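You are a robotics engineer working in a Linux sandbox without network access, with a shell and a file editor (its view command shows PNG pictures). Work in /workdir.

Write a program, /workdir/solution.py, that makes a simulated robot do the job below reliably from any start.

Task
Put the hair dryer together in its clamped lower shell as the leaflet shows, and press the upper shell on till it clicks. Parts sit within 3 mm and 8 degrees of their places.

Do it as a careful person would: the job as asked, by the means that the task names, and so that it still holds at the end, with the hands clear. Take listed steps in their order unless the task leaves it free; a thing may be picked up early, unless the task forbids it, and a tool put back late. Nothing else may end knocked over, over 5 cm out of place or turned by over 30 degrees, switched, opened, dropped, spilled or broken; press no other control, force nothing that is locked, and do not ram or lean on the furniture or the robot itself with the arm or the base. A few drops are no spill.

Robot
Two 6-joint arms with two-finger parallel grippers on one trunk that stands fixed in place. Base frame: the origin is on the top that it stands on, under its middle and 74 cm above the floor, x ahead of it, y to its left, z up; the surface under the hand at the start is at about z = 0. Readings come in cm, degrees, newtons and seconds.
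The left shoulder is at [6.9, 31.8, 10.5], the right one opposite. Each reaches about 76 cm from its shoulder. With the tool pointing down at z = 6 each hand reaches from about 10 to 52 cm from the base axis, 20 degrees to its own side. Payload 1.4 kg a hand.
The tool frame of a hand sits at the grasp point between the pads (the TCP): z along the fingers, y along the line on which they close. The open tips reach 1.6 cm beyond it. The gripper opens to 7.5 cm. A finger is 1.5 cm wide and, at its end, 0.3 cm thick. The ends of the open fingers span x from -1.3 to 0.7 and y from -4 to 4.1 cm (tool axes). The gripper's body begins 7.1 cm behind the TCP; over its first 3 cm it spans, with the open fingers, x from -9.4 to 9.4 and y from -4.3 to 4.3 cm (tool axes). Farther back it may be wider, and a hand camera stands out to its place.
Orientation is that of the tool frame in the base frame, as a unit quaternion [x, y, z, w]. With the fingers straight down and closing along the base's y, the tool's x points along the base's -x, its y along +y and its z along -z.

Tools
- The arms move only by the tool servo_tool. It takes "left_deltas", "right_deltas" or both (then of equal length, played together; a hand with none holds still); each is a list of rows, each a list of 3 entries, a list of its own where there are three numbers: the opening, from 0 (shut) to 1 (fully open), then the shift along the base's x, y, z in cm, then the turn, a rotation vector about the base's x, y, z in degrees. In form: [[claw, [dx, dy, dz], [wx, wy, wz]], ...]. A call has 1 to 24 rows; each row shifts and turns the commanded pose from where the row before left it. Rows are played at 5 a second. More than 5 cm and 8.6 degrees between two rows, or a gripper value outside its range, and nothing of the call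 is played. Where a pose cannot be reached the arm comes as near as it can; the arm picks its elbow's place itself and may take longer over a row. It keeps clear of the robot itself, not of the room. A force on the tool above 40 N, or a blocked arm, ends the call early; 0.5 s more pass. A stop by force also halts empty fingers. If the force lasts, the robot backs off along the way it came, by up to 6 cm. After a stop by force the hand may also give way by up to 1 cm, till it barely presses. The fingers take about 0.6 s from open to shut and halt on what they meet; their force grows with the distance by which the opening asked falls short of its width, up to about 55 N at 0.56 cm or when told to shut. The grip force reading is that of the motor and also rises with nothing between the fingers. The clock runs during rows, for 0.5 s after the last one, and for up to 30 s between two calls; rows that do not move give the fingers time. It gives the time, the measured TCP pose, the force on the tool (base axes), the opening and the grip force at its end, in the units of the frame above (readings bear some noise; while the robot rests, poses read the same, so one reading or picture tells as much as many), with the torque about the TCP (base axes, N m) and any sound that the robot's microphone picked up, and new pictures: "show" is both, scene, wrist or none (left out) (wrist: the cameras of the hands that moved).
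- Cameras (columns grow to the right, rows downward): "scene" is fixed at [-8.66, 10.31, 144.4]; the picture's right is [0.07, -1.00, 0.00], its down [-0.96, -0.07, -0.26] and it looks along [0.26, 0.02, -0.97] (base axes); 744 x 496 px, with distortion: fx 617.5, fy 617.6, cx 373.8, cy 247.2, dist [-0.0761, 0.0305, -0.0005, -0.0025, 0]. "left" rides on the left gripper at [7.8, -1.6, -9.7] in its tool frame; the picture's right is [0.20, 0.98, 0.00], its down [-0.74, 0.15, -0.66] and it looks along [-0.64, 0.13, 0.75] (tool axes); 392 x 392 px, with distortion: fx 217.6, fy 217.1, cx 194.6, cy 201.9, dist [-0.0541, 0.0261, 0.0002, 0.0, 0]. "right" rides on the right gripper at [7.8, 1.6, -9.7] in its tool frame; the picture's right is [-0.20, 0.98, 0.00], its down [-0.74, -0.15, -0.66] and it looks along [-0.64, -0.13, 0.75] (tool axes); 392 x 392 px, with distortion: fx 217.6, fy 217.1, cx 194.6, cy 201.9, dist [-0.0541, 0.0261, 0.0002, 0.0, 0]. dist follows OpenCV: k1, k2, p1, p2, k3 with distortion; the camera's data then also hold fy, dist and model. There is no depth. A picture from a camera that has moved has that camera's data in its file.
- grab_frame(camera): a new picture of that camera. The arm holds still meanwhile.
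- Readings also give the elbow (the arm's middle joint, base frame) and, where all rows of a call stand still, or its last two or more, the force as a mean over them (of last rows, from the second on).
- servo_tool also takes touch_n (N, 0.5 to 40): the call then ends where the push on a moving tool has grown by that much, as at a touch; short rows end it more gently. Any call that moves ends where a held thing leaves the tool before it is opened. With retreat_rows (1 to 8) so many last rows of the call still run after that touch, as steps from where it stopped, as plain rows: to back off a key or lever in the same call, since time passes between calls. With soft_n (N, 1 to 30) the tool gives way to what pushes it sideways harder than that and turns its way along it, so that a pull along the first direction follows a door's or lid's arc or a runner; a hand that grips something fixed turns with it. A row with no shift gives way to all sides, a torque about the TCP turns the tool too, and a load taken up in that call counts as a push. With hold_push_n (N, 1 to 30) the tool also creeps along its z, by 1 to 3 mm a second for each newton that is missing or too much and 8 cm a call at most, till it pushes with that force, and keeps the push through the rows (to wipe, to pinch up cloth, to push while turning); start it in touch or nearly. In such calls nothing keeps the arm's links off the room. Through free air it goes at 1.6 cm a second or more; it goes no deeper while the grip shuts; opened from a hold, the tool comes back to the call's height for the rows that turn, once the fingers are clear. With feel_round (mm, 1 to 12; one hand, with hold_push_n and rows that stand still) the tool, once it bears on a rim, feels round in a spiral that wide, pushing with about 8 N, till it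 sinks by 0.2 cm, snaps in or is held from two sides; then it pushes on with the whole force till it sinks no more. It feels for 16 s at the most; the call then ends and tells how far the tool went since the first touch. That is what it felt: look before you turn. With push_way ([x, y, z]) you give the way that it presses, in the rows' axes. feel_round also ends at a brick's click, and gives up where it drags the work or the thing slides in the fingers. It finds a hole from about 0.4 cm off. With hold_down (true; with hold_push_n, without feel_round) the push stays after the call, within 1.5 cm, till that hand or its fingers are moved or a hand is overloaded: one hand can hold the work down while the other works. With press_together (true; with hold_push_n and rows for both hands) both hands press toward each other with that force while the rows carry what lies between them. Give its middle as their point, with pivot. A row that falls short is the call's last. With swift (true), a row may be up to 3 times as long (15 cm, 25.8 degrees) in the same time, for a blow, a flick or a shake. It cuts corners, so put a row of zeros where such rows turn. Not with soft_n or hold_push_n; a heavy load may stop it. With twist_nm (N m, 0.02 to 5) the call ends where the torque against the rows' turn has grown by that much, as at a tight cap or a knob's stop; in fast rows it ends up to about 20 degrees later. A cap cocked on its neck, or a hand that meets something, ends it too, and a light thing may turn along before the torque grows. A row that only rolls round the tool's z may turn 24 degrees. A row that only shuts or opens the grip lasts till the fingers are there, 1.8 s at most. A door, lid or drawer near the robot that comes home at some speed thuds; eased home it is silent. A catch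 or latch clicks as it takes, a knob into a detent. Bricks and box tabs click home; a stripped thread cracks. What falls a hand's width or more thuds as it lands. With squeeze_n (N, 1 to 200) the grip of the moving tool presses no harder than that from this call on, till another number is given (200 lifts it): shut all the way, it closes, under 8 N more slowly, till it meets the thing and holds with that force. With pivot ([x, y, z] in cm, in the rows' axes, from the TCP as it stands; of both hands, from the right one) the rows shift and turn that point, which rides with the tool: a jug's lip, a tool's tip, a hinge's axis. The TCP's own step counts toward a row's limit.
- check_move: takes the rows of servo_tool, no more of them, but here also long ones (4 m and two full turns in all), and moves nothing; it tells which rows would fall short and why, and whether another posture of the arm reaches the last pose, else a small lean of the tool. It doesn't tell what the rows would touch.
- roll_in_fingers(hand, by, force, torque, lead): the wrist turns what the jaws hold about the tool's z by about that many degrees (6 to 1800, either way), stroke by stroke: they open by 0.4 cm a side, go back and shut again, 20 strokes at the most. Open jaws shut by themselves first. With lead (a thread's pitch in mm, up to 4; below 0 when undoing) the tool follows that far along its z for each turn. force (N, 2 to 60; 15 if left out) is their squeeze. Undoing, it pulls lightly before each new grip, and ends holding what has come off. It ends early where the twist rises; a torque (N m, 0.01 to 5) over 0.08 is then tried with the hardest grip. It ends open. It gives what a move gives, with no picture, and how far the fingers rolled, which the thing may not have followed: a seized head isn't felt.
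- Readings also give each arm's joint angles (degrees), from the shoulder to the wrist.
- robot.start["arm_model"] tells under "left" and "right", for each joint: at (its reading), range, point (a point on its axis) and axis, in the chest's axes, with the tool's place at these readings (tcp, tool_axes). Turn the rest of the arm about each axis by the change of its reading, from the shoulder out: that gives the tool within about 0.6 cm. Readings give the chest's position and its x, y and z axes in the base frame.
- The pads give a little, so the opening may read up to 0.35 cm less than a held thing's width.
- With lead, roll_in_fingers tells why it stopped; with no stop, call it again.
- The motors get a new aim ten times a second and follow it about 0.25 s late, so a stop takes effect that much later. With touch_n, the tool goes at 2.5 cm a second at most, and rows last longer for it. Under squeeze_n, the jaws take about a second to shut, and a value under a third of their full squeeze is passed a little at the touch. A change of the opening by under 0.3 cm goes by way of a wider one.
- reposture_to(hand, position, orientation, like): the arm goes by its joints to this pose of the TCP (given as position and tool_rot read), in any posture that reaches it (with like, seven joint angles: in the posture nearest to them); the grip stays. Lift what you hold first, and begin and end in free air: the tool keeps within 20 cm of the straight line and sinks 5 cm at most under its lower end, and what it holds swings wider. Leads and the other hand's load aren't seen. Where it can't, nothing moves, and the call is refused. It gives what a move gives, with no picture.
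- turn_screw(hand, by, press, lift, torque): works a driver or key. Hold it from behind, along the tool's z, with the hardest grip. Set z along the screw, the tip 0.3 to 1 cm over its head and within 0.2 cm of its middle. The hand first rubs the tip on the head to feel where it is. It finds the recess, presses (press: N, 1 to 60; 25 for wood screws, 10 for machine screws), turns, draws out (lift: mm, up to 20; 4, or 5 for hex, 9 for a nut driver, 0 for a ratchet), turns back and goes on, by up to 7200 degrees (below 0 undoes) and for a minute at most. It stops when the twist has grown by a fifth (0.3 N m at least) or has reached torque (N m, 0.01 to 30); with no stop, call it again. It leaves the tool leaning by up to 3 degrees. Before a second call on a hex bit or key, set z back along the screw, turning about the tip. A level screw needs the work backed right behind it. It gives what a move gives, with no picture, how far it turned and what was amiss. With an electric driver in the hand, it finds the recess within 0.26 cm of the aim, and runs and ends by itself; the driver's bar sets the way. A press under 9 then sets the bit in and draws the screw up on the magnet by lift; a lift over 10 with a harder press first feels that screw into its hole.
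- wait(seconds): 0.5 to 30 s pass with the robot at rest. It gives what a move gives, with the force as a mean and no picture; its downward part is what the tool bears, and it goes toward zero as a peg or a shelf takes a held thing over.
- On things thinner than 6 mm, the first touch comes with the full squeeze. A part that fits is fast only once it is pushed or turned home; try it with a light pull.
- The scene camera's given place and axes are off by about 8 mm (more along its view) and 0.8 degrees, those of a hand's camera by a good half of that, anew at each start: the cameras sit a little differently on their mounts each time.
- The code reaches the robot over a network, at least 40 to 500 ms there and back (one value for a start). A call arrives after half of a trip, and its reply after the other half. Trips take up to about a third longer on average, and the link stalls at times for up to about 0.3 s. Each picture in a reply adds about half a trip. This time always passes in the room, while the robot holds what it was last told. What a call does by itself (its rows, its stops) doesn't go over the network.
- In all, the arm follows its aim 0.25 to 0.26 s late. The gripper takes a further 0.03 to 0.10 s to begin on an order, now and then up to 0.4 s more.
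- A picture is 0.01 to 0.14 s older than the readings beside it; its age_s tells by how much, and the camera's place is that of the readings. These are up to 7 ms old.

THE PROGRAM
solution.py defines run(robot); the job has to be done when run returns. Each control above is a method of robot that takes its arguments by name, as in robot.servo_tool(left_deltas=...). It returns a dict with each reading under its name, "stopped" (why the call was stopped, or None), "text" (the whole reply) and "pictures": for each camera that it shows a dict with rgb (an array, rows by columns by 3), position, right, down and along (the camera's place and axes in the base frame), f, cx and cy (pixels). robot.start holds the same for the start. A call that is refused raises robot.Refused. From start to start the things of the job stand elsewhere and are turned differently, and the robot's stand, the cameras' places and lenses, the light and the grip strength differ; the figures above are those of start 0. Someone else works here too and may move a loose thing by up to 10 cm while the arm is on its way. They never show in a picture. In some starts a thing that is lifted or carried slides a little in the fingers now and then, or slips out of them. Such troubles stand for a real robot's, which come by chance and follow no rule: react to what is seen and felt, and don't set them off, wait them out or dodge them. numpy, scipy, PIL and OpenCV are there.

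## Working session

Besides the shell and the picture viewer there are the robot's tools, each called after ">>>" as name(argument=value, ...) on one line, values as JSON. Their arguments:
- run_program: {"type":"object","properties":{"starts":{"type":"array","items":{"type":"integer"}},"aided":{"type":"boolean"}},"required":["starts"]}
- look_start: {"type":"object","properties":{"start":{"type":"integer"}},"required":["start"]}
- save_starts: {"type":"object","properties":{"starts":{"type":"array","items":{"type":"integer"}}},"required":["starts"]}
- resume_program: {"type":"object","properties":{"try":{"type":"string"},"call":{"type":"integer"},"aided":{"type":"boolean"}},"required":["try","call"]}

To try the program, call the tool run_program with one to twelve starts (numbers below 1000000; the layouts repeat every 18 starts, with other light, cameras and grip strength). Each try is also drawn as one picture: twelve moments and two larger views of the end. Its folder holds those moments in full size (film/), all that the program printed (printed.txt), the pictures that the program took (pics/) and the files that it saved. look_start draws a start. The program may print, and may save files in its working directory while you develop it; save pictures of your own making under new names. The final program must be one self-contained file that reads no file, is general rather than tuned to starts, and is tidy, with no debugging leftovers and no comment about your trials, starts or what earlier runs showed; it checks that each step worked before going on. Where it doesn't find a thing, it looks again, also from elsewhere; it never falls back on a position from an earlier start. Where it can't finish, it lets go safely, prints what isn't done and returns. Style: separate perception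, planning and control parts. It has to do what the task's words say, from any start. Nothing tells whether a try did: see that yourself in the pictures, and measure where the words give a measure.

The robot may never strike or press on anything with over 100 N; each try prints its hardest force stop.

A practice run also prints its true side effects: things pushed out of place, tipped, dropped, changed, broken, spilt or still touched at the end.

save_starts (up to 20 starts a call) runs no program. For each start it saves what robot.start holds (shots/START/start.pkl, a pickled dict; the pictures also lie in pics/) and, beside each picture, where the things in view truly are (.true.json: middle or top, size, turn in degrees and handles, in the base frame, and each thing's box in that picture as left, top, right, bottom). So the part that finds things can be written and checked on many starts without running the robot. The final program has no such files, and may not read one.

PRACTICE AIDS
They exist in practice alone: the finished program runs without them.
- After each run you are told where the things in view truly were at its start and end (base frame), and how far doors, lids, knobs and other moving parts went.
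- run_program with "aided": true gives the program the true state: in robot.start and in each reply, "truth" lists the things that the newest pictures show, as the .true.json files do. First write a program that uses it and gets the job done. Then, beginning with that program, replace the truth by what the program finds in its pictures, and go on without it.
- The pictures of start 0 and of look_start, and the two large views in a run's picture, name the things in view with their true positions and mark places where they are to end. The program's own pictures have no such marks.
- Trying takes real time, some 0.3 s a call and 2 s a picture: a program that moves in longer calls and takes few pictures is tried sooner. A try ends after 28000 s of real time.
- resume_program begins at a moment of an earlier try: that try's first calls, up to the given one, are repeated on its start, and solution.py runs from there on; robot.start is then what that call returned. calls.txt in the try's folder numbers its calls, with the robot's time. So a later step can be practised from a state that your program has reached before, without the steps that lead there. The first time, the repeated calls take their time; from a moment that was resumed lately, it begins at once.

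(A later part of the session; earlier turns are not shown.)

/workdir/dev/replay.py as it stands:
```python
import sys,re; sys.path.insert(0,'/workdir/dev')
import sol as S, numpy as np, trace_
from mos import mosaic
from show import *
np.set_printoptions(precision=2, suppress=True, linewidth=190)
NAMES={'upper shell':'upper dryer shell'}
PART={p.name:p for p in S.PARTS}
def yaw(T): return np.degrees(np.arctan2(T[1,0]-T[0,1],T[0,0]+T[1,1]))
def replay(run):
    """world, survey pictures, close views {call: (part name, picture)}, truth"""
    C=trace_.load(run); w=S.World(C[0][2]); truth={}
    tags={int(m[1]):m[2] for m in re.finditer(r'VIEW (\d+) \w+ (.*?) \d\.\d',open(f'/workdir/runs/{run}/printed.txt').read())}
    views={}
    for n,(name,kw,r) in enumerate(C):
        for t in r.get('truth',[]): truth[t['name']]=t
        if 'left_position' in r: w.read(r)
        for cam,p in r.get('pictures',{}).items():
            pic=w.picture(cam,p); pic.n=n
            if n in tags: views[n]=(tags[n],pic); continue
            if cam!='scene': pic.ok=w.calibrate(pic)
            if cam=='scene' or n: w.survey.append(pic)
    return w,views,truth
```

```bash
cd /workdir && cat src/50_planning.py
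```

```text
# ======================================================================================================================
# Planning
# ======================================================================================================================

PARK = np.array([0., -30, 0, -35, 0, 0])
CRUISE = 9.        # no loose part is that tall
UNKNOWN = 27.5     # nor is the leaflet
HOVER = 3.5
ROOM = 2.5         # degrees that are kept from the joints' limits


def other_hand(hand):
    return HANDS[hand == HANDS[0]]


def subdivided(hand, corners, step):
    """Postures along a broken line in joint space, `step` cm or 2.6 times as many degrees apart at the most."""
    path = [corners[0]]
    for a, b in zip(corners, corners[1:]):
        poses = tool_pose(hand, np.linspace(a, b, 9))
        moves = difference(poses[:-1], poses[1:])
        size = max(8 * length(moves[:, :3]).max(), 8 * length(moves[:, 3:]).max() / 2.6, abs(b - a).max() / 3.5)
        path += list(np.linspace(a, b, int(np.ceil(size / step)) + 1)[1:])


class Space:
    """The room that one arm has, with what it holds."""
    MARGIN = .7    # kept by all but the fingers and their load

    def __init__(self, world, hand, opening=None, but=(), loaded=True, other=None):
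        self.world, self.hand, self.blocks = world, hand, world.blocks(but)
        self.opening = world.opening[hand] if opening is None else opening
        self.other = world.balls(other_hand(hand)) if other is None else robot_balls(other_hand(hand), other, FULL_OPENING)
        self.floor = 0 if LEAFLET in world.known else UNKNOWN
        part = world.held(hand) if loaded else None
        self.load = [np.insert(apply(world.belief.local(part.name), thinned(part.mesh.points, 80)), 3, .05, 1)] if part else []

    def measure(self, q, opening=None):
        """For each posture, the least gap to anything and the height of the hand's lowest point."""
        centres, radii = robot_balls(self.hand, q, self.opening if opening is None else opening, self.load)
        radii = radii + self.MARGIN * (np.arange(len(radii)) <= ARM_BALL_COUNT + len(PALM_BALLS))
        upper, wrist = len(LINK_BALLS[0]) + len(LINK_BALLS[1]), ARM_BALL_COUNT
        lowest = (centres[:, upper:, 2] - radii[upper:]).min(1)
        gaps = [lowest - self.floor, (self.world.wall_distance(centres[:, upper - 2:]) - radii[upper - 2:]).min(1) + 2]

        points, sizes = centres[:, upper - 3:], radii[upper - 3:]
        low, high = points.min((0, 1)) - 9, points.max((0, 1)) + 9
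        for block in self.blocks:
            if length(block.T[:3, 3] - np.clip(block.T[:3, 3], low, high)) < length(block.half):
                gaps.append((block.distance(points) - sizes).min(1))
        gaps.append((length(centres[:, wrist:, None] - centres[:, None, :upper + 2])
                     - radii[wrist:, None] - radii[:upper + 2]).min((1, 2)) + self.MARGIN)
        near = length(self.other[0] - np.clip(self.other[0], low, high)) < self.other[1]
        if near.any():
            gaps.append((length(points[:, :, None] - self.other[0][near]) - sizes[:, None] - self.other[1][near]).min((1, 2)) - 1)
        return np.min(gaps, 0), lowest

    def gaps(self, q, opening=None):
        return np.concatenate([self.measure(q[k:k + 64], opening)[0] for k in range(0, len(q), 64)])

    def way_out(self, q):
        """Postures that take the hand straight up from q, leaning where that is needed to reach."""
        (gap,), (lowest,) = self.measure(q[None])
        T, heights = tool_pose(self.hand, q), np.arange(0, min(CRUISE + 1.5 - lowest, 12), .7)
        best, merit = q[None], -np.inf
        if len(heights) < 2 or self.floor:
            return best
        outward = -rz(q[0])[:3, 1]
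        for lean, axis in [(0, outward)] + [(lean, axis) for lean in (12, 24, 36) for axis in (T[:3, 1], -T[:3, 1], outward)]:
            steps = np.c_[0 * heights, 0 * heights, heights, np.outer(lean * np.clip((heights - 1) / 8, 0, 1), axis)]
            path = joint_angles(self.hand, stepped(T, steps))
            path = path[:np.argmin(np.r_[joint_room(path) > min(ROOM, joint_room(q)) - .5, False])]
            gaps, lows = self.measure(path) if len(path) else ([], [])
            count = np.argmin(np.r_[np.greater(gaps, min(gap, .4) - .15), False])
            if count and min(lows[count - 1], CRUISE) + min(gaps[count - 1], 1.5) - lean / 30 > merit:
                best, merit = path[:count], min(lows[count - 1], CRUISE) + min(gaps[count - 1], 1.5) - lean / 30
            if merit > CRUISE:
                break
        return best

    def allows(self, corners):
        """Whether a way keeps its distance. Near its ends it may be as close and as low as they are."""
        path = subdivided(self.hand, corners, 1.5)
        gaps, lows = self.measure(path)
        steps = np.arange(len(path))
        need_gap = np.minimum(1.5, np.minimum(gaps[0] + .1 * steps, gaps[-1] + .1 * steps[::-1]) - .3)
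        need_low = np.minimum(CRUISE, np.minimum(lows[0] + .3 * steps, lows[-1] + .3 * steps[::-1]) - 1.5)
        return (gaps >= need_gap).all() and (lows >= need_low).all()

    def path(self, start, goal):
        """Postures from start to goal, one for each row of a move, or None."""
        ends = tool_pose(self.hand, np.array([start, goal]))
        if length(ends[0, :3, 3] - ends[1, :3, 3]) < 10 and abs(goal - start).max() < 40 and self.allows([start, goal]):
            return subdivided(self.hand, [start, goal], 1.5)
        out, back = self.way_out(start), self.way_out(goal)[::-1]
        a, b = out[-1], back[0]

        def drawn_in(q, share):
            return q + share * (PARK - q) * [0, 1, 1, 1, 1, 0]
        shares = sorted(grid(*[(0, .12, .3, .6, 1)] * 2).tolist(), key=sum)
        ways = [[a, drawn_in(a, first), drawn_in(b, second), b] for first, second in shares]
        for _ in range(120):
            p, r = (drawn_in(q, self.world.rng.uniform()) + self.world.rng.normal(0, [15, 10, 10, 10, 10, 30]) for q in (a, b))
            ways += [[a, p, r, b]] * bool(joint_room(np.array([p, r])).min() > ROOM)
        way = next(filter(self.allows, ways), None)
        if way is None:
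            return None
        return np.vstack([out[:-1:2], subdivided(self.hand, way, 2.4 if self.load else 3.), back[:0:-2][::-1]])


def camera_poses(world, hand, q):
    return tool_pose(hand, q) @ world.belief.local((hand, 'mount'))


def survey_views(world, hand, count):
    """Postures whose pictures add most to the top view."""
    q = world.rng.uniform([-95, -50, -40, -75, -50, -115], [95, 35, 60, 15, 50, 115], (2500, 6))
    q[:, 3] -= q[:, 1] + q[:, 2]
    q = q[(joint_room(q) > ROOM) & (tool_pose(hand, q)[:, 2, 3] > 14)]
    cells = TopView.CELLS[::10, ::10].reshape(-1, 2)
    wanted = (world.wall_distance(cells) > -3 - 20 * (LEAFLET not in world.known)) & (cells[:, 0] > 0)
    wanted &= length(cells - BASE[hand][:2]) < np.minimum(length(cells - BASE[other_hand(hand)][:2]) + 15, 75)
    seen = world.overview.layer(0)[1][::10, ::10].ravel()[wanted]
    cameras = camera_poses(world, hand, q)
    P = apply(inv(cameras), np.insert(cells[wanted], 2, 0, 1))
    x, y = np.moveaxis(P[..., :2] / np.maximum(P[..., 2:], .1), -1, 0)
    worth = ((abs(x) < .8) & (y > -.85) & (y < -.05)) * np.clip(215 * cameras[:, 2:3, 3] / np.square(P).sum(-1), 0, 6) ** 2
    space, views = Space(world, hand, other=PARK), []
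    for _ in range(count):
        gains = np.log((seen + worth + 5) / (seen + 5)).sum(1)
        order = np.argsort(-gains)[:300]
        free = order[space.gaps(q[order]) > 2.5]
        if len(free):
            views.append(q[free[0]])
            seen = seen + worth[free[0]]
    return sorted(views, key=lambda view: view[0])


def close_view(world, hand, target, radius, but=(), avoid=()):
    """Cost and posture of a good look at a target, from another side than the places to avoid; or None."""
    count, rng = 3000, world.rng
    azimuth = np.degrees(np.arctan2(*(target - BASE[hand])[1::-1]))
    swing, pitch, side, roll, far = rng.uniform([-30, -70, -40, -115, 1], [30, 15, 40, 115, 2], (count, 5)).T
    rays = unit(np.c_[rng.uniform([-.3, -.55], [.3, -.2], (count, 2)), np.ones(count)]) * ((18 + radius) * far)[:, None]
    T = rz(azimuth + swing) @ ry(pitch) @ rx(side) @ rz(roll) @ DOWN
    T[:, :3, 3] = target - (T[:, :3, :3] @ apply(world.belief.local((hand, 'mount')), rays)[..., None])[..., 0]
    q = joint_angles(hand, T)
    q, far = q[joint_room(q) > ROOM], far[joint_room(q) > ROOM]
    eyes = camera_poses(world, hand, q)[:, :3, 3]
    sight = unit(eyes - target)
    cost = 2 * far + 6 * (sight[:, 2] - .88) ** 2 + abs(q - world.belief.joints(hand)).sum(1) / 400 + abs(q[:, 5]) / 300
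    for place in avoid:
        cost += 3 * np.exp(-np.square(sight - unit(place - target)).sum(1) / .3)
    order = np.argsort(cost)[:128]
    if not len(order):
        return None
    gaps, lows = Space(world, hand, other=PARK).measure(q[order])
    lines = target + np.linspace(.08, .9, 25)[:, None] * (eyes[order] - target)[:, None]
    hidden = np.min([block.distance(lines).min(1) for block in world.blocks(but)], 0) < .4
    cost = cost[order] + 4 * hidden + np.where((gaps > 2) & (lows > CRUISE - 1), 0, np.inf)
    return (cost.min(), q[order[cost.argmin()]]) if np.isfinite(cost.min()) else None


@dataclass(eq=False)
class Grip:
    T: np.ndarray    # the tool's pose in the part's frame
    width: float
    cost: float
    slack: float = 0.    # 1 for a grip that is already taken: it may come nearer to the limits


def grips_of(part):
    """All grips that touch a part with the pads alone."""
    grips = []
    for pinch in part.pinches:
        balls = np.vstack([PALM_BALLS, *CAMERA_BALL.values(), finger_balls(pinch.width + .3)])
        for (rank, standoff), side, tilt in product(enumerate(pinch.standoffs), (0, 180), range(-130, 131, 10)):
            T = shift(*pinch.middle) @ rz(side + 90 * (pinch.axis == 'x')) @ ry(tilt) @ shift(z=standoff + TIP) @ DOWN
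            if min((block.distance(apply(T, balls[:, :3])) - balls[:, 3]).min() for block in part.blocks) > 0:
                grips.append(Grip(T, pinch.width, pinch.cost + .1 * rank))
    return grips


def seats_of(part):
    """The poses in the dryer that are right for a part, and what each costs."""
    ways = grid((0, 180) if part.reversible else (0,), np.arange(-180, 180, 10) if part.round else (0,))
    return part.seat @ rz(ways[:, 0]) @ ry(ways[:, 1]), abs(ways[:, 1]) / 100


def table_places(world, part):
    """Poses in which a part can be put down clear of everything, and what each costs."""
    cells = np.insert(TopView.CELLS, 2, .3, -1)
    taken = world.wall_distance(cells) < 4
    for block in world.blocks(but=[part]):
        taken |= block.distance(np.insert(TopView.CELLS, 2, min(block.T[2, 3], 5), -1)) < .3
    clear, bare = distance_transform_edt(~taken, TopView.CELL), world.overview.share('table')
    spots = grid(np.arange(10, 68, 5), np.arange(-55, 66, 5), np.arange(0, 180 if part.reversible else 360, 30))
    rest = part.rests[0]
    places = shift(spots[:, 0], spots[:, 1]) @ rz(spots[:, 2]) @ shift(*-part.mesh.middle[:2]) @ rest
    outline = apply(places, thinned(part.mesh.points, 40))[..., :2]
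    at = tuple(np.moveaxis(np.clip((outline - TopView.CELLS[0, 0]) / TopView.CELL, 0, np.subtract(taken.shape, 1)), -1, 0).astype(int))
    free = clear[at].min(1)
    cost = np.exp(-free / 3) + 1.5 * (1 - bare[at].mean(1))
    return places[free > 1.5], cost[free > 1.5]


def press_pose(world, point):
    """The hand that best presses on a point of the dryer, and its pose in the dryer's frame."""
    lean, side, yaw = grid(range(-30, 31, 10), range(-30, 31, 10), range(0, 360, 30)).T
    poses = shift(*point) @ ry(lean) @ rx(side) @ rz(yaw) @ shift(z=TIP) @ DOWN
    options = []
    for hand in HANDS:
        q = joint_angles(hand, shift(z=np.array([[0], [HOVER]])) @ world.pose(LOWER_SHELL) @ poses)
        room = joint_room(q).min(0)
        cost = np.hypot(lean, side) / 20 + np.exp(-room / 8) + abs(q[0, :, 5]) / 200 + length(world.pose(LOWER_SHELL)[:3, 3] - BASE[hand]) / 50
        order = [k for k in np.argsort(cost) if room[k] > ROOM + 1][:40]
        if order:
            gaps = Space(world, hand, 0., [UPPER_SHELL, *PARTS], other=PARK).gaps(q[0, order])
            options += [(cost[k], hand, poses[k]) for k, gap in zip(order, gaps) if gap > .5]
    return min(options, key=lambda option: option[0])[1:] if options else None


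class Router:
    """Finds the best chain of grips that takes a part to its seat. Between two grips the part is put down."""
    PUT_DOWN = 2.

    def __init__(self, world, part):
        self.world, self.part, self.grips = world, part, grips_of(part)
        seats, seat_costs = seats_of(part)
        spots, spot_costs = table_places(world, part)
        self.seat_count, self.seats = len(seats), seats
        self.places = np.concatenate([world.pose(LOWER_SHELL) @ seats, spots, [world.pose(part)]])
        self.place_costs = np.r_[seat_costs, spot_costs + self.PUT_DOWN, np.inf]
        self.spaces = {hand: Space(world, hand, but=[part], loaded=False, other=PARK) for hand in HANDS}
        self.errors = {hand: world.belief.joints(hand) - world.belief.posture[hand].q for hand in HANDS}
        holder = world.holder(part)
        self.moves = [(hand, grip) for hand in HANDS for grip in self.grips]
        if holder:
            self.moves.append((holder, Grip(inv(world.belief.local(part.name)), world.widths[holder], 0., 1.)))
        self.costs = np.array([self.reach_costs(*move) for move in self.moves])
        self.checked = np.zeros(self.costs.shape, bool)

    def postures(self, hand, grip, places):
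        """Joint angles at the grip and above it."""
        T = self.places[places] @ grip.T
        return joint_angles(hand, np.array([T, shift(z=HOVER) @ T]))

    def reach_costs(self, hand, grip):
        costs = np.full(len(self.places), np.inf)
        lean = 180 - tilt_of(self.places @ grip.T)
        places = np.flatnonzero((lean < 65) & (length(self.places[:, :3, 3] - BASE[hand]) < 85))
        q = self.postures(hand, grip, places)
        room = np.minimum(joint_room(q), joint_room(q - self.errors[hand])).min(0) + 2.5 * grip.slack
        cost = grip.cost + .6 * (lean[places] / 40) ** 2 + np.exp(-np.maximum(room - ROOM, 0) / 4)
        costs[places] = np.where(room > ROOM + 1, cost, np.inf)
        return costs

    def check(self, move, places):
        """Strike out those of the places at which a move's hand would touch something. Tells if there was news."""
        places = places[~self.checked[move, places] & np.isfinite(self.costs[move, places])]
        if len(places):
            hand, grip = self.moves[move]
            q = self.postures(hand, grip, places)
            gaps = self.spaces[hand].gaps(q.reshape(-1, 6), min(grip.width + .5, FULL_OPENING)).reshape(2, -1).min(0)
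            gaps += .25 * grip.slack
            self.costs[move, places] += np.where(gaps > 0, .5 * np.exp(-np.maximum(gaps, 0) / .15), np.inf)
            self.checked[move, places] = True
        return len(places) > 0

    def chain(self):
        """Total cost, and the (move, from, to) of each step of the cheapest chain as far as it has been checked."""
        onward = np.where(np.arange(len(self.places)) < self.seat_count, 0, np.inf)
        fresh = 2 * len(self.grips)
        stages = []
        for _ in range(4):
            totals = self.costs + self.place_costs + onward
            targets, carried = totals.argmin(1), totals.min(1)
            picks = (self.costs + carried[:, None])[:fresh]
            stages.append((targets, picks.argmin(0)))
            onward = np.r_[np.zeros(self.seat_count), picks.min(0)[self.seat_count:]]
        held = len(self.moves) > fresh
        steps, place = [], len(self.places) - 1
        for targets, picks in stages[::-1]:
            move = fresh if held and not steps else picks[place]
            steps.append((move, None if move == fresh else place, targets[move]))
            place = targets[move]
            if place < self.seat_count:
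                break
        return carried[fresh] if held else onward[-1], steps

    def free_place(self):
        """A place on the table at which the part that is held can be put down, or None."""
        spots = np.arange(self.seat_count, len(self.places) - 1)
        self.check(-1, spots[np.argsort((self.costs[-1] + self.place_costs)[spots])[:100]])
        costs = np.where(self.checked[-1], self.costs[-1] + self.place_costs, np.inf)[spots]
        return self.places[spots[costs.argmin()]] if np.isfinite(costs.min()) else None

    def next_step(self):
        """Hand, grip, the pose to take the part to and whether that is a seat (then in the dryer's frame); or None."""
        for _ in range(400):
            cost, steps = self.chain()
            if not np.isfinite(cost):
                return None
            news = False
            for move, origin, target in steps:
                rivals = np.argsort(self.costs[move] + self.place_costs)[:12]
                news |= self.check(move, np.unique([target, *([] if origin is None else [origin])]))
                if news:
                    self.check(move, rivals)
            if not news:
                move, _, target = steps[0]
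                seated = target < self.seat_count
                return *self.moves[move], self.seats[target] if seated else self.places[target], seated
        return None
```

```bash
cd /workdir && cat src/60_arm.py
```

```text
# ======================================================================================================================
# Control: one arm
# ======================================================================================================================

class Setback(Exception):
    """A step did not work out. The job goes on from how things stand."""


def line(start, goal, step):
    """Poses along a straight line, without its start."""
    move = difference(start, goal)
    count = int(max(length(move[:3]) / step, length(move[3:]) / (3 * step))) + 1
    return list(stepped(start, np.outer(np.arange(1, count + 1) / count, move)))


class Arm:
    """Moves a hand to true poses. The bias is what the command needs on top to overcome sag and friction."""
    BIAS_LIMIT = np.array([1., 1., 1.4, 3., 3., 3.])
    CLOSE = np.array([.01, .01, .03, .08, .08, .08])
    TOUCH = .7     # a hand that lags so far behind its aim has met something

    def __init__(self, robot, world, hand):
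        self.robot, self.world, self.hand = robot, world, hand
        self.command, self.bias = read_pose(robot.start, hand), np.zeros(6)
        self.claw, self.reply, self.clicked = min(world.opening[hand] / FULL_OPENING, 1.), robot.start, False

    @property
    def tool(self):
        return self.world.belief.tool(self.hand)

    def command_for(self, T):
        q = self.world.belief.readings_for(self.hand, T)
        if joint_room(q) < -2:
            raise Setback(f'the {self.hand} hand cannot reach there')
        return stepped(tool_pose(self.hand, q), self.bias)

    def send(self, commands, **options):
        """Play commanded poses. Steps that are too long for one row are split."""
        poses = [self.command]
        for command in commands:
            move = difference(poses[-1], command)
            poses += line(poses[-1], command, 2.5) if length(move[:3]) > 4.8 or length(move[3:]) > 8.4 else [command]
        for first in range(0, len(poses) - 1, 24):
            part = np.array(poses[first:first + 25])
            rows = [[self.claw, step[:3].tolist(), step[3:].tolist()] for step in difference(part[:-1], part[1:])]
            self.reply = self.robot.servo_tool(**{f'{self.hand}_deltas': rows}, show='none', **options)
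            self.world.read(self.reply)
            self.clicked |= any(word in str(self.reply.get('heard')) for word in ('snap', 'click'))
            self.command = part[-1]
            if self.reply['stopped'] or 'out of reach' in self.reply['text']:
                self.command, self.bias = read_pose(self.reply, self.hand), np.zeros(6)
                raise Setback(self.reply['stopped'] or f'the {self.hand} hand fell short')

    def set_opening(self, opening, **options):
        self.claw = float(np.clip(opening / FULL_OPENING, 0, 1))
        self.send([self.command] * 2, **options)

    def look(self):
        return self.world.picture(self.hand, self.robot.grab_frame(camera=self.hand)['pictures'][self.hand])

    def travel(self, q, opening=None):
        """Go to a posture by a clear path. An empty hand takes on a new opening on the way."""
        widest = max(self.world.opening[self.hand], opening or 0)
        path = Space(self.world, self.hand, widest).path(self.world.belief.joints(self.hand), q)
        if path is None:
            raise Setback(f'no clear path for the {self.hand} hand')
        if opening is not None:
            self.claw = min(opening / FULL_OPENING, 1.)
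        commands = []
        for T in tool_pose(self.hand, path[1:]):
            self.bias *= .8
            commands.append(self.command_for(T))
        self.send(commands + commands[-1:])

    def glide(self, goal, step=.7):
        """Go to a pose in a straight line."""
        self.send([self.command_for(T) for T in line(self.tool, goal, step)])

    def height_over(self, goal):
        return self.tool[2, 3] - goal[2, 3]

    def correct(self, goal, upward=True):
        """Add to the bias from what is missing to the goal."""
        error = difference(self.tool, goal)
        error -= np.clip(error, -self.CLOSE, self.CLOSE)
        error[2] = error[2] if upward else min(error[2], 0)
        self.bias = np.clip(self.bias + .6 * error, -self.BIAS_LIMIT, self.BIAS_LIMIT)

    def settle(self, goal, sideways, upward=.2, tries=6):
        """Go to a pose and work off the remaining error."""
        self.glide(goal)
        for _ in range(tries):
            error = difference(self.tool, goal)
            if length(error[:2]) < sideways and abs(error[2]) < upward and length(error[3:]) < 1:
                break
            self.correct(goal)
            self.send([self.command_for(goal)])

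    def line_up(self, goal, height, sideways):
        """Come down in short steps to that height over a pose. The joints do not turn back, so friction stays the same."""
        aim = shift(z=self.height_over(goal)) @ goal
        self.send([self.command_for(aim)])
        for _ in range(12):
            error, left = difference(self.tool, goal), self.height_over(goal)
            if left < height + .12 and length(error[:2]) < sideways and length(error[3:]) < .5:
                break
            self.correct(aim, upward=False)
            aim = shift(z=np.clip(height, left - .3, left)) @ goal
            self.send([self.command_for(aim)])

    def lower(self, goal, sideways=.3):
        """Go down in short steps, each once the hand is on the line to a pose, till something holds it up."""
        aim, waited = self.height_over(goal), 0
        while aim > -2.5 and self.height_over(goal) - aim < self.TOUCH:
            self.correct(shift(z=self.height_over(goal)) @ goal)
            astray = length(difference(self.tool, goal)[:2]) > sideways and self.height_over(goal) > .4
            waited = waited + 1 if astray and waited < 2 else 0
            aim -= 0 if waited else .3
            self.send([self.command_for(shift(z=aim) @ goal)])

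    def wriggle(self, goal, size):
        """Circle round the line to a pose under a light push."""
        centre = self.command_for(shift(z=self.height_over(goal) - .2) @ goal)
        angle = np.arange(23) * .9
        radius = size * np.minimum(np.minimum(angle / 4, 1), (angle[-1] - angle) / 9)
        steps = np.c_[np.cos(angle), np.sin(angle), 0 * angle, 0 * angle, 0 * angle, 3 * np.sin(.6 * angle)]
        self.send(list(stepped(centre, steps * radius[:, None])))

    def push(self, goal, depth):
        """Aim that far below the present height, on the line down to a pose."""
        self.send(line(self.command, self.command_for(shift(z=self.height_over(goal) - depth) @ goal), .2))
```

```bash
cd /workdir && cat src/70_job.py
```

```text
# ======================================================================================================================
# Control: the job
# ======================================================================================================================

class Assembly:
    TRIES = 14                                   # steps that one part may take
    PATIENCE = 3                                 # times that the same setback may come
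    SQUEEZE = 35.
    MOVED = [1.5, 1.5, .1, 1, 1, 12]             # what may have happened to a part on the table ...
    SLIPPED = [.4, .01, .4, .1, 8, .1]           # ... in the fingers ...
    NUDGED = [.4, .4, .4, 5, 5, 5]               # ... and in the dryer

    def __init__(self, robot):
        self.robot, self.world = robot, World(robot.start)
        self.arms = {hand: Arm(robot, self.world, hand) for hand in HANDS}
        self.fitted, self.oriented, self.trusted = [], set(), None

    # ---- looking

    def park(self, hand):
        if abs(self.world.belief.joints(hand) - PARK).max() > 5:
            self.arms[hand].travel(PARK)

    def arm(self, hand):
        """An arm to work with, once the other is out of its way."""
        self.park(other_hand(hand))
        return self.arms[hand]

    def scene(self):
        return self.world.picture('scene', self.robot.grab_frame(camera='scene')['pictures']['scene'])

    def look(self, arm):
        """A picture from a hand, which also tells anew where the arm is against the fixture and the rack."""
        picture = arm.look()
        for thing in (LOWER_SHELL, RACK):
            if thing in self.world.known and self.world.best_pictures([picture], thing, self.world.pose(thing), .03):
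                self.world.track(picture, thing)
        return picture

    def prepare(self):
        """Find how the cameras sit on the hands, raise the arms and find the workplace."""
        world = self.world
        world.survey.append(world.picture('scene', self.robot.start['pictures']['scene']))
        world.map_room()
        for hand in HANDS:
            world.calibrate(world.picture(hand, self.robot.start['pictures'][hand]))
        for hand in HANDS:
            self.park(hand)
        world.survey.append(self.scene())
        world.study_survey()
        for _ in range(3):
            self.survey()
            if all(thing in world.known for thing in (LOWER_SHELL, RACK, LEAFLET)):
                break
        if LOWER_SHELL not in world.known:
            raise Setback('the lower shell was not found')
        self.take_stock(world.survey[::-1][:-1])

    def survey(self, count=3):
        """Look over the table with both hands."""
        world, pictures = self.world, []
        for hand in HANDS:
            for k, q in enumerate(survey_views(world, hand, count)):
                with suppress(Setback):
                    self.arm(hand).travel(q, (5., 2.6)[k % 2])
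                    pictures.append(self.arms[hand].look())
                    world.calibrate(pictures[-1])
                    for thing in (LOWER_SHELL, RACK, LEAFLET):
                        if thing in world.known and world.best_pictures(pictures[-1:], thing, world.pose(thing)):
                            world.track(pictures[-1], thing)
        world.survey += pictures
        world.study_survey()
        return pictures

    def take_stock(self, pictures):
        """Look for the parts whose places are not known, those that are plainest to see first."""
        for part in sorted(PARTS, key=lambda part: (part is not UPPER_SHELL, -part.clarity)):
            if part not in self.world.known and part not in self.fitted:
                self.world.recognise(part, pictures)

    def close_look(self, place, thing, earlier=()):
        """A picture of a place from near by, from another side than the earlier ones."""
        eyes = [picture.pose[:3, 3] for picture in earlier]
        views = [(*view, hand) for hand in HANDS if (view := close_view(self.world, hand, place, thing.mesh.radius, [thing], eyes))]
        if not views:
            raise Setback(f'no way to look at the {thing.name}')
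        _, q, hand = min(views, key=lambda view: view[0] + 2 * bool(earlier and view[2] != earlier[0].camera))
        self.arm(hand).travel(q, FULL_OPENING)
        return self.look(self.arms[hand])

    def inspect(self, part, place):
        """Find out how a part lies near that place, from two sides or more."""
        world = self.world
        hints = [world.pose(part)] if part in world.known else []
        earlier = hints if part in self.oriented else []
        pictures = [self.close_look(place, part)]
        for enough in (np.inf, World.SURE, World.GOOD + .05, World.GOOD + .05):
            quality = world.recognise(part, pictures, place, hints)
            if quality > enough and world.settle_direction(part, pictures, earlier):
                self.oriented.add(part)
                self.check_neighbours(part, pictures)
                return True
            if len(pictures) == 4 or len(pictures) > 1 and not quality:
                return False
            place = part.middle(world.pose(part)) if quality else place
            pictures.append(self.close_look(place, part, pictures))

    def check_neighbours(self, part, pictures):
        """Bring the loose parts around a part up to date, so that the hand keeps clear of them."""
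        world = self.world
        for other in PARTS:
            if other in world.known and other not in [part, *self.fitted, *DISC_PARTS]:
                T = world.pose(other)
                near = length(other.middle(T) - part.middle(world.pose(part))) < 10 + other.mesh.radius
                views = world.best_pictures(pictures, other, T)[:2] if near else []
                if views and not any([world.track(picture, other, self.MOVED) for picture in views]):
                    if not world.recognise(other, pictures, other.middle(T)):
                        world.put(other, T, self.MOVED)

    def find(self, part):
        """Make sure of a loose part: where it was seen last, then wherever new pictures suggest."""
        world = self.world
        if part in world.known and self.inspect(part, part.middle(world.pose(part))):
            return
        for thorough in (False, True):
            world.forget(part)
            pictures = self.survey() if thorough else []
            for hand in HANDS:
                self.park(hand)
            pictures.append(self.scene())
            seen = [part.middle(world.pose(part))] if world.recognise(part, pictures) else []
            for place in seen or world.candidates(part, pictures)[:1 + 2 * thorough]:
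                if self.inspect(part, place):
                    return
        world.forget(part)
        raise Setback(f'the {part.name} was not found')

    # ---- handling

    def above(self, hand, T):
        q = joint_angles(hand, shift(z=HOVER) @ T)
        if joint_room(q) < 0:
            raise Setback(f'the {hand} hand cannot reach there')
        return q

    def pick(self, arm, part, grip):
        world, hand = self.world, arm.hand
        planned = world.pose(part) @ grip.T
        way = joint_angles(hand, shift(z=np.array([0, 1, 2, HOVER])) @ planned)
        openings = np.minimum(grip.width + np.array([2.2, 1.5, 1., .7]), FULL_OPENING)
        space = Space(world, hand, but=[part])
        opening = next((opening for opening in openings if space.gaps(way, opening).min() > .15), openings[-1])
        arm.travel(self.above(hand, planned), opening)
        for height, leeway in ((HOVER, self.MOVED), (1.6, None)):
            arm.settle(shift(z=height) @ world.pose(part) @ grip.T, .05 * height + .05)
            fit = world.track(self.look(arm), part, leeway)
            change = difference(planned, world.pose(part) @ grip.T)
            if leeway and not fit or length(change[:3]) > 2.5 or length(change[3:]) > 15:
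                raise Setback(f'the {part.name} is not where it was')
        goal = world.pose(part) @ grip.T
        arm.settle(goal, .08, .12)
        arm.set_opening(0, squeeze_n=self.SQUEEZE)
        world.widths[hand] = grip.width
        if not self.holds(arm):
            self.let_go(arm, opening)
            raise Setback(f'the fingers closed to {world.opening[hand]:.1f} cm on the {part.name}')
        off = untwist(inv(arm.tool) @ world.pose(part) @ grip.T) * [1, 0, 1, 0, 1, 0]
        world.put(part, twist(off) @ inv(grip.T), [.1, .03, .1, .5, 2, .5], hand)
        arm.glide(shift(z=HOVER) @ arm.tool, .5)
        self.check_hold(arm, part)

    def holds(self, arm):
        return -.36 < self.world.opening[arm.hand] - self.world.widths[arm.hand] < .3 and self.world.opening[arm.hand] > .1

    def check_hold(self, arm, part):
        """See that a part is still in the fingers, and how."""
        if not self.holds(arm):
            raise Setback(f'the {part.name} slipped out')
        self.world.track(self.look(arm), part, self.SLIPPED)

    def let_go(self, arm, opening):
        """Stop pressing, open the fingers and draw them straight up."""
        arm.send([arm.command_for(arm.tool)])
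        part = self.world.held(arm.hand)
        if part:
            self.world.belief.hand_over(part.name, None)
        arm.set_opening(opening)
        arm.glide(shift(z=HOVER) @ arm.tool, .5)

    def put_down(self, arm, part, place):
        world = self.world
        place = shift(z=world.support(part.middle(place)[:2], 1.)[0]) @ place

        def goal():
            return place @ inv(world.belief.local(part.name))
        arm.travel(self.above(arm.hand, goal()))
        self.check_hold(arm, part)
        arm.settle(shift(z=1.6) @ goal(), .3, .4)
        arm.line_up(goal(), .9, .3)
        arm.lower(goal())
        world.touch_down(part, place[2, 3])
        self.let_go(arm, world.widths[arm.hand] + 1.2)
        world.belief.loosen(part.name, [.2, .2, .05, 1, 1, 3])
        self.trusted = part if world.track(self.look(arm), part, self.MOVED) else None

    def work_in(self, arm, goal):
        """Lower a part into its seat, wriggling where it catches. Tells whether it has gone all the way."""
        for size in (0, .45, .65, .85):
            if size:
                arm.wriggle(goal, size)
            arm.lower(goal, .07)
            if arm.height_over(goal) < .2 and length(difference(arm.tool, goal)[:2]) < .2:
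                return True
        return arm.height_over(goal) < .3 and length(difference(arm.tool, goal)[:2]) < .2

    def insert(self, arm, part, seat):
        world = self.world

        def goal():
            return world.pose(LOWER_SHELL) @ seat @ inv(world.belief.local(part.name))
        arm.travel(self.above(arm.hand, goal()))
        self.check_hold(arm, part)
        for attempt in range(3):
            arm.settle(shift(z=part.entry + 1.3) @ goal(), .2, .3)
            arm.line_up(goal(), part.entry + .8, .15)
            self.check_hold(arm, part)
            arm.line_up(goal(), part.entry + .25, .05)
            if self.work_in(arm, goal()):
                break
            arm.glide(shift(z=part.entry + 2) @ goal())
            world.belief.loosen(part.name, np.multiply(self.SLIPPED, .25))
        else:
            raise Setback(f'the {part.name} did not go in')
        self.let_go(arm, world.widths[arm.hand] + .5)
        world.belief.loosen(part.name, [.08, .08, .1, 1, 1, 1])
        picture = self.look(arm)
        if not ((world.track(picture, part) or world.track(picture, part, self.NUDGED)) and self.in_place(part)):
            raise Setback(f'the {part.name} does not sit right')

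    def press(self, point):
        """Press on a point of the upper shell with shut fingers, harder and harder till it clicks."""
        world = self.world
        hand, T = press_pose(world, point) or (None, None)
        if hand is None:
            raise Setback('no hand can press there')
        arm = self.arm(hand)
        arm.travel(self.above(hand, world.pose(LOWER_SHELL) @ T), 0.)
        self.look(arm)
        goal = world.pose(LOWER_SHELL) @ T
        arm.settle(shift(z=1.6) @ goal, .2, .3)
        arm.line_up(goal, .9, .15)
        arm.lower(goal)
        for depth in (1.4, 2.2, 3., 3.6):
            arm.push(goal, depth)
            if arm.clicked or arm.reply[f'{hand}_force'][2] > 25:
                break
        arm.glide(shift(z=HOVER) @ goal)
        world.track(self.look(arm), UPPER_SHELL, self.NUDGED)

    def in_place(self, part):
        distance, angle = part.misfit(self.world.in_dryer(part))
        return distance < .28 and angle < 7

    # ---- the job

    def step(self, part):
        """Take a part one step nearer to its place. Tells whether it is there."""
        world = self.world
        if not world.holder(part) and self.trusted is not part:
            self.find(part)
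            if self.in_place(part):
                return True
        self.trusted = None
        plan = Router(world, part).next_step()
        if plan is None:
            raise Setback(f'no grip takes the {part.name} to its place')
        hand, grip, target, seated = plan
        if not world.holder(part):
            self.pick(self.arm(hand), part, grip)
        elif seated:
            self.insert(self.arm(hand), part, target)
            return True
        else:
            self.put_down(self.arm(hand), part, target)
        return False

    def recover(self):
        """After a setback, see what the hands still hold, and take them out of the work."""
        world = self.world
        for arm in self.arms.values():
            with suppress(Setback):
                arm.send([arm.command] * 3)
            part = world.held(arm.hand)
            if part and not self.holds(arm):
                T = world.pose(part)
                self.oriented.discard(part)
                world.put(part, shift(z=min(0, part.seat[2, 3] - T[2, 3])) @ T, self.MOVED)

    def fit(self, part):
        """Bring a part to its place."""
        self.trusted = part if part in DISC_PARTS and part in self.world.known else None
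        setbacks = []
        for _ in range(self.TRIES):
            try:
                if self.step(part):
                    self.fitted.append(part)
                    return
            except Setback as setback:
                print(f'{part.name}: {setback}')
                self.recover()
                setbacks.append(str(setback))
                if setbacks.count(setbacks[-1]) == self.PATIENCE:
                    break
        raise Setback(f'the {part.name} could not be fitted')

    def check_inside(self):
        """Look at all that has been fitted. Gives the parts that are not in their places."""
        world, doubted = self.world, list(self.fitted)
        for part in doubted:
            world.belief.loosen(part.name, [.05, .05, .05, 1, 1, 1])
        pictures = []
        while doubted and len(pictures) < 6:
            pictures.append(self.close_look(doubted[0].middle(world.pose(doubted[0])), doubted[0], pictures[-1:]))
            shown = [part for part in doubted if world.best_pictures(pictures[-1:], part, world.pose(part))]
            good = [part for part in shown if world.track(pictures[-1], part) and self.in_place(part)]
            doubted = [part for part in doubted[1:] + doubted[:1] if part not in good]
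        return [part for part in PARTS if part in doubted]

    def close(self):
        """Set the upper shell on and press it till it clicks."""
        for arm in self.arms.values():
            arm.clicked = False
        self.fit(UPPER_SHELL)
        for point in PRESS_POINTS:
            try:
                self.press(point)
            except Setback as setback:
                print(f'pressing: {setback}')
                self.recover()
            if any(arm.clicked for arm in self.arms.values()):
                return
        raise Setback('the upper shell did not click')

    def withdraw(self):
        """Put down what is still held and take the hands clear."""
        for arm in self.arms.values():
            part = self.world.held(arm.hand)
            if part:
                with suppress(Setback):
                    place = Router(self.world, part).free_place()
                    if place is not None:
                        self.put_down(self.arm(arm.hand), part, place)
            with suppress(Setback):
                self.park(arm.hand)

    def run(self):
        try:
            self.prepare()
            for part in PARTS[:-1]:
                self.fit(part)
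            for part in self.check_inside():
                self.fitted.remove(part)
                self.fit(part)
            self.close()
            print('The hair dryer is assembled and its upper shell has clicked home.')
        except Setback as setback:
            missing = ', '.join(part.name for part in PARTS if part not in self.fitted) or 'none'
            print(f'Not done: {setback}. Parts that are not in their places: {missing}.')
        self.withdraw()


def run(robot):
    Assembly(robot).run()
```

```bash
cd /workdir && cat dev/drivers.py dev/trace_.py dev/ed.py && cat tmp/r1.py && ls dev tmp | head -120 && ls runs | wc -l
```

```text
import numpy as np, pickle, time, functools
NAMES={'upper shell':'upper dryer shell'}
def instrument(S, tap):
    f=open('log.txt','w'); tr=open('tracks.pkl','wb'); st={'goal':None}
    def log(*a): print('[%d]'%tap.n,*a,file=f,flush=True)
    def wrap(cls,name):
        def deco(fn):
            old=getattr(cls,name); setattr(cls,name,lambda self,*a,**k: fn(old,self,*a,**k))
        return deco
    def yaw(T): return np.degrees(np.arctan2(T[1,0]-T[0,1],T[0,0]+T[1,1]))
    def vs(w,th):
        t=tap.truth.get(NAMES.get(th.name,th.name))
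        if th not in w.known or th not in S.PARTS: return ''
        T=w.pose(th); s='at %s y%.0f'%(th.middle(T),yaw(T))
        if t: s+=' err %s y%.0f (t%s)'%(th.middle(T)-t['centre'],(yaw(T)-t['yaw']-90+90)%180-90,t['tilt'])
        if w.holder(th): s+=' loc %s'%(S.untwist(w.belief.local(th.name)@S.inv(st.get('L',np.eye(4))))*[1,1,1,57.3,57.3,57.3])
        return s
    @wrap(S.World,'picture')
    def _(old,w,cam,data): p=old(w,cam,data); p.n=tap.n; return p
    @wrap(S.World,'track')
    def _(old,w,p,th,*a,**k):
        with w.at(p): T0=w.relation(p,th)(w.belief.x)
        fit=old(w,p,th,*a,**k)
        with w.at(p): T1=w.relation(p,th)(w.belief.x)
        pickle.dump((p.n,p.camera,th.name,T0,T1,fit and fit.quality),tr); tr.flush()
        d=S.difference(p.pose@T0,p.pose@T1)
        log('  track',p.n,th.name,'q%.2f c%.2f e%.2f n%d d%s'%(fit.quality,fit.colours,fit.edges,fit.size,d) if fit else 'FAIL',vs(w,th)); return fit
    @wrap(S.World,'recognise')
    def _(old,w,th,pics,*a):
        t=time.process_time(); q=old(w,th,pics,*a); log('recognise',th.name,[p.n for p in pics],'q%.2f'%q,vs(w,th),'%.0fs'%(time.process_time()-t))
        for p in pics[-3:] if a else []:
            if q:
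                with w.at(p): T1=w.relation(p,th)(w.belief.x)
                pickle.dump((p.n,p.camera,th.name,T1,T1,q),tr)
        return q
    @wrap(S.Router,'next_step')
    def _(old,r):
        out=old(r); cost,steps=r.chain()
        log('ROUTE',r.part.name,'NONE' if out is None else ' > '.join('%s lean%.0f w%.1f to %s'%(r.moves[m][0],180-S.tilt_of(r.places[t]@r.moves[m][1].T),r.moves[m][1].width,r.places[t][:2,3].round()) for m,o,t in steps)+' %.1f'%cost); return out
    @wrap(S.Arm,'send')
    def _(old,arm,*a,**k):
        try: return old(arm,*a,**k)
        finally:
            if st['goal'] is not None: log('     ',st['what'],S.difference(st['goal'],arm.tool),'F',np.round(arm.reply[arm.hand+'_force'],1),'o',arm.reply[arm.hand+'_opening'])
    for name in ('settle','line_up','push','lower','wriggle'):
        @wrap(S.Arm,name)
        def _(old,arm,goal,*a,name=name,**k):
            st['goal'],st['what']=goal,name
            try: return old(arm,goal,*a,**k)
            finally: st['goal']=None
    @wrap(S.Arm,'set_opening')
    def _(old,arm,o,**k): old(arm,o,**k); log('opening',arm.hand,'%.2f ->'%o,arm.reply[arm.hand+'_opening'],'grip',arm.reply[arm.hand+'_grasp_force'])
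    for name in ('pick','put_down','insert','find','press','recover','survey','check_inside'):
        if hasattr(S.Assembly,name):
            @wrap(S.Assembly,name)
            def _(old,job,*a,name=name,**k):
                if name=='pick': st['L']=S.inv(a[2].T)
                log(name.upper(),*[getattr(x,'name',getattr(x,'hand','')) for x in a],'t',tap.last.get('t'))
                try: return old(job,*a,**k)
                except S.Setback as e: log('SETBACK',e); raise
    @wrap(S.Assembly,'in_place')
    def _(old,job,part):
        ok=old(job,part); T=job.world.in_dryer(part)
        if S.length(T[:3,3]-part.seat[:3,3])<3: log('IN PLACE?',part.name,ok,T[:3,3]-part.seat[:3,3],np.round(part.misfit(T),2),'truth',tap.truth.get(NAMES.get(part.name,part.name)))
        return ok
    return log
def job(S, tap, arg):
    log=instrument(S,tap); job=S.Assembly(tap)
    if arg is None: return job.run()
    job.prepare()
    for k in arg:
        try: job.fit(S.PARTS[k]) if k<10 else job.close()
        except S.Setback as e:
            print('GAVE UP',e)
            if any(job.world.held(h) for h in S.HANDS): break
    print('fitted',[p.name[:6] for p in job.fitted])
    job.withdraw()
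def dither(S, tap, arg):
    job=S.Assembly(tap); w=job.world; rng=np.random.default_rng(1); hand='left'; arm=job.arms[hand]
    w.survey.append(w.picture('scene', tap.start['pictures']['scene'])); w.map_room()
    for h in S.HANDS: job.park(h)
    A=np.array([.45,.8,.6,.7,.45,.5])
    def wave(amp,n,rep): return np.repeat([amp*(1-k/n)*(-1)**k for k in range(n)],rep)
    modes={'plain':None,'1.3/6/1':wave(1.3,6,1),'2/8/1':wave(2,8,1),'1.2/6/2':wave(1.2,6,2)}
    res={m:[] for m in modes}
    w.survey.append(job.scene()); w.study_survey(); base=S.shift(38,22,13.5)@S.ry(-12)@S.DOWN
    arm.travel(S.joint_angles(hand,base))
    for trial in range(9):
        for m,wv in modes.items():
            goal=S.stepped(base,rng.uniform(-1,1,6)*[2,3,1,2,2,4]); arm.bias*=.5
            arm.glide(S.shift(z=1.5)@goal); arm.glide(goal); E=[S.difference(goal,arm.tool)]
            for k in range(4):
                if wv is None: arm.correct(goal); arm.send([arm.command_for(goal)])
                else:
                    if k: arm.correct(goal)
                    else: arm.bias*=1
                    c=arm.command_for(goal); q=S.joint_angles(hand,c)
                    arm.send(list(S.tool_pose(hand,q+np.outer(wv,A*[1,1,-1,1,1,1])))+[c])
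                E.append(S.difference(goal,arm.tool))
            res[m].append(E)
    for m,E in res.items():
        E=np.array(E); print(m); 
        for k in range(5): print('   ',k,'rms',np.sqrt((E[:,k]**2).mean(0)).round(3).tolist())
"""dev wrapper: logs calls, pictures and world snapshots; drivers"""
import pickle, time, copy, os, traceback, numpy as np, sys
np.set_printoptions(precision=2, suppress=True, linewidth=190)
class Tap:
    def __init__(s, robot):
        s._r, s.start, s.Refused, s.n, s.f, s.truth, s.last = robot, robot.start, robot.Refused, 0, open('calls.pkl', 'wb'), {}, robot.start
        s.note('start', {}, robot.start)
    def note(s, name, kw, r):
        for t in r.get('truth', []): s.truth[t['name']] = t
        pickle.dump((name, kw, r), s.f); s.f.flush(); s.last = r
    def __getattr__(s, name):
        def call(**kw):
            r = getattr(s._r, name)(**kw); s.n += 1; s.note(name, kw, r)
            if r.get('stopped'): print('   [%d] STOPPED' % s.n, r['stopped'])
            for l in r.get('text','').splitlines():
                if any(x in l for x in ('sound','heard','click','thud','crack','microphone')): print('   [%d]' % s.n, l)
            return r
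        return call
def drive(S, robot, name, arg):
    import importlib, drivers
    tap = Tap(robot); t = time.process_time()
    try: getattr(drivers, name)(S, tap, arg)
    except Exception: traceback.print_exc(file=sys.stdout)
    import resource
    print('calls', tap.n, 'cpu %.0f s' % (time.process_time() - t), 'robot time', tap.last.get('t'), 'MB', resource.getrusage(0).ru_maxrss // 1024)
def load(run):
    out = []
    with open(f'/workdir/runs/{run}/calls.pkl', 'rb') as f:
        while True:
            try: out.append(pickle.load(f))
            except EOFError: return out
def sub(f,*pairs):
    s=open(f).read()
    for a,b in pairs:
        assert s.count(a)==1,(f,a,s.count(a)); s=s.replace(a,b)
    open(f,'w').write(s)
def between(f,a,b,new):
    s=open(f).read(); i=s.index(a); j=s.index(b,i) if b else len(s); open(f,'w').write(s[:i]+new+s[j:])
# router on all layouts, from the truth
import sys,time,pickle; sys.path.insert(0,'dev'); sys.path.insert(0,'tmp')
from replay import *
from fake import truth
def world(s):
    st=pickle.load(open(f'shots/{s}/start.pkl','rb')); d=truth(s); w=S.World(st); w.survey.append(w.picture('scene',st['pictures']['scene']))
    t=d['nozzle grille']; R=S.rz(t['yaw']+90); F=S.shift(*t['centre'][:2])@R@S.shift(9.3,-19.6); w.put(S.LOWER_SHELL,F,[.1]*6)
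    w.put(S.RACK,S.shift(*d['lint filter']['centre'][:2])@R,[.1]*6)
    t=d.get('leaflet'); w.put(S.LEAFLET,S.shift(*t['centre'][:2])@S.rz(t['yaw']+90)@S.shift(-9.65) if t else F@S.shift(11,-2),[.1]*6)
    for p in S.PARTS:
        t=d.get(NAMES.get(p.name,p.name))
        if t: R=S.rz(t['yaw']+90); w.put(p,S.shift(*(t['centre']-p.middle(R)))@R,[.1]*6)
    w.map_room(); c=np.array([(-35,-48),(73,-48),(73,100),(-35,100)]) if s%18!=9 else np.array([(-50,-40),(105,-40),(105,47),(-50,47)]); w.walls=S.ConvexHull(c).equations
    return w
if __name__=='__main__':
  for s in map(int,sys.argv[1:]):
    w=world(s); out=[]; t0=time.time()
    for p in S.PARTS:
        if p not in w.known: out.append('?'); continue
        r=S.Router(w,p); step=r.next_step(); cost,steps=r.chain()
        out.append(p.name[:4]+':'+('NONE' if step is None else '>'.join(r.moves[m][0][0].upper()+'%.0f'%(180-S.tilt_of(r.places[t]@r.moves[m][1].T)) for m,o,t in steps)+'(%.1f)'%cost))
        w.put(p,w.pose(S.LOWER_SHELL)@p.seat,[.1]*6)
    print(s,' '.join(out),'%.0fs'%(time.time()-t0),flush=True)
dev:
__pycache__
base.py
dbg.py
drivers.py
ed.py
ex.py
ex1.py
ins.py
ip.py
kin.py
lg.py
models.py
mos.py
replay.py
rig.py
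show.py
slides.py
sol.py
trace_.py
tv.py
v
vis.py

tmp:
B_004_start10.pkl
B_005_start2.pkl
B_005_start3.pkl
a.png
b.png
b1.py
b2.py
c1.py
c2.py
c3.py
c4.py
c5.py
c6.py
calls.pkl
collect.py
d1.py
e1.py
e2.py
e3.py
e4.py
f1.py
f2.py
f3.py
f4.py
fake.py
fits.pkl
fix3.pkl
g1.py
g2.py
g3.py
grip.pkl
h1.py
h2.py
j1.py
j2.py
k.py
k1.py
l1.py
leaf.png
mem.log
o1
o1.txt
o2
o2.txt
p1.py
p2.py
q1.py
q2.py
r1.py
r2.py
s1.py
s2.py
s3.py
s4.py
s5.py
s6.py
s7.py
s8.py
small.pkl
t0.py
tones.pkl
tones.py
v1.py
w.png
x0.npy
39
```

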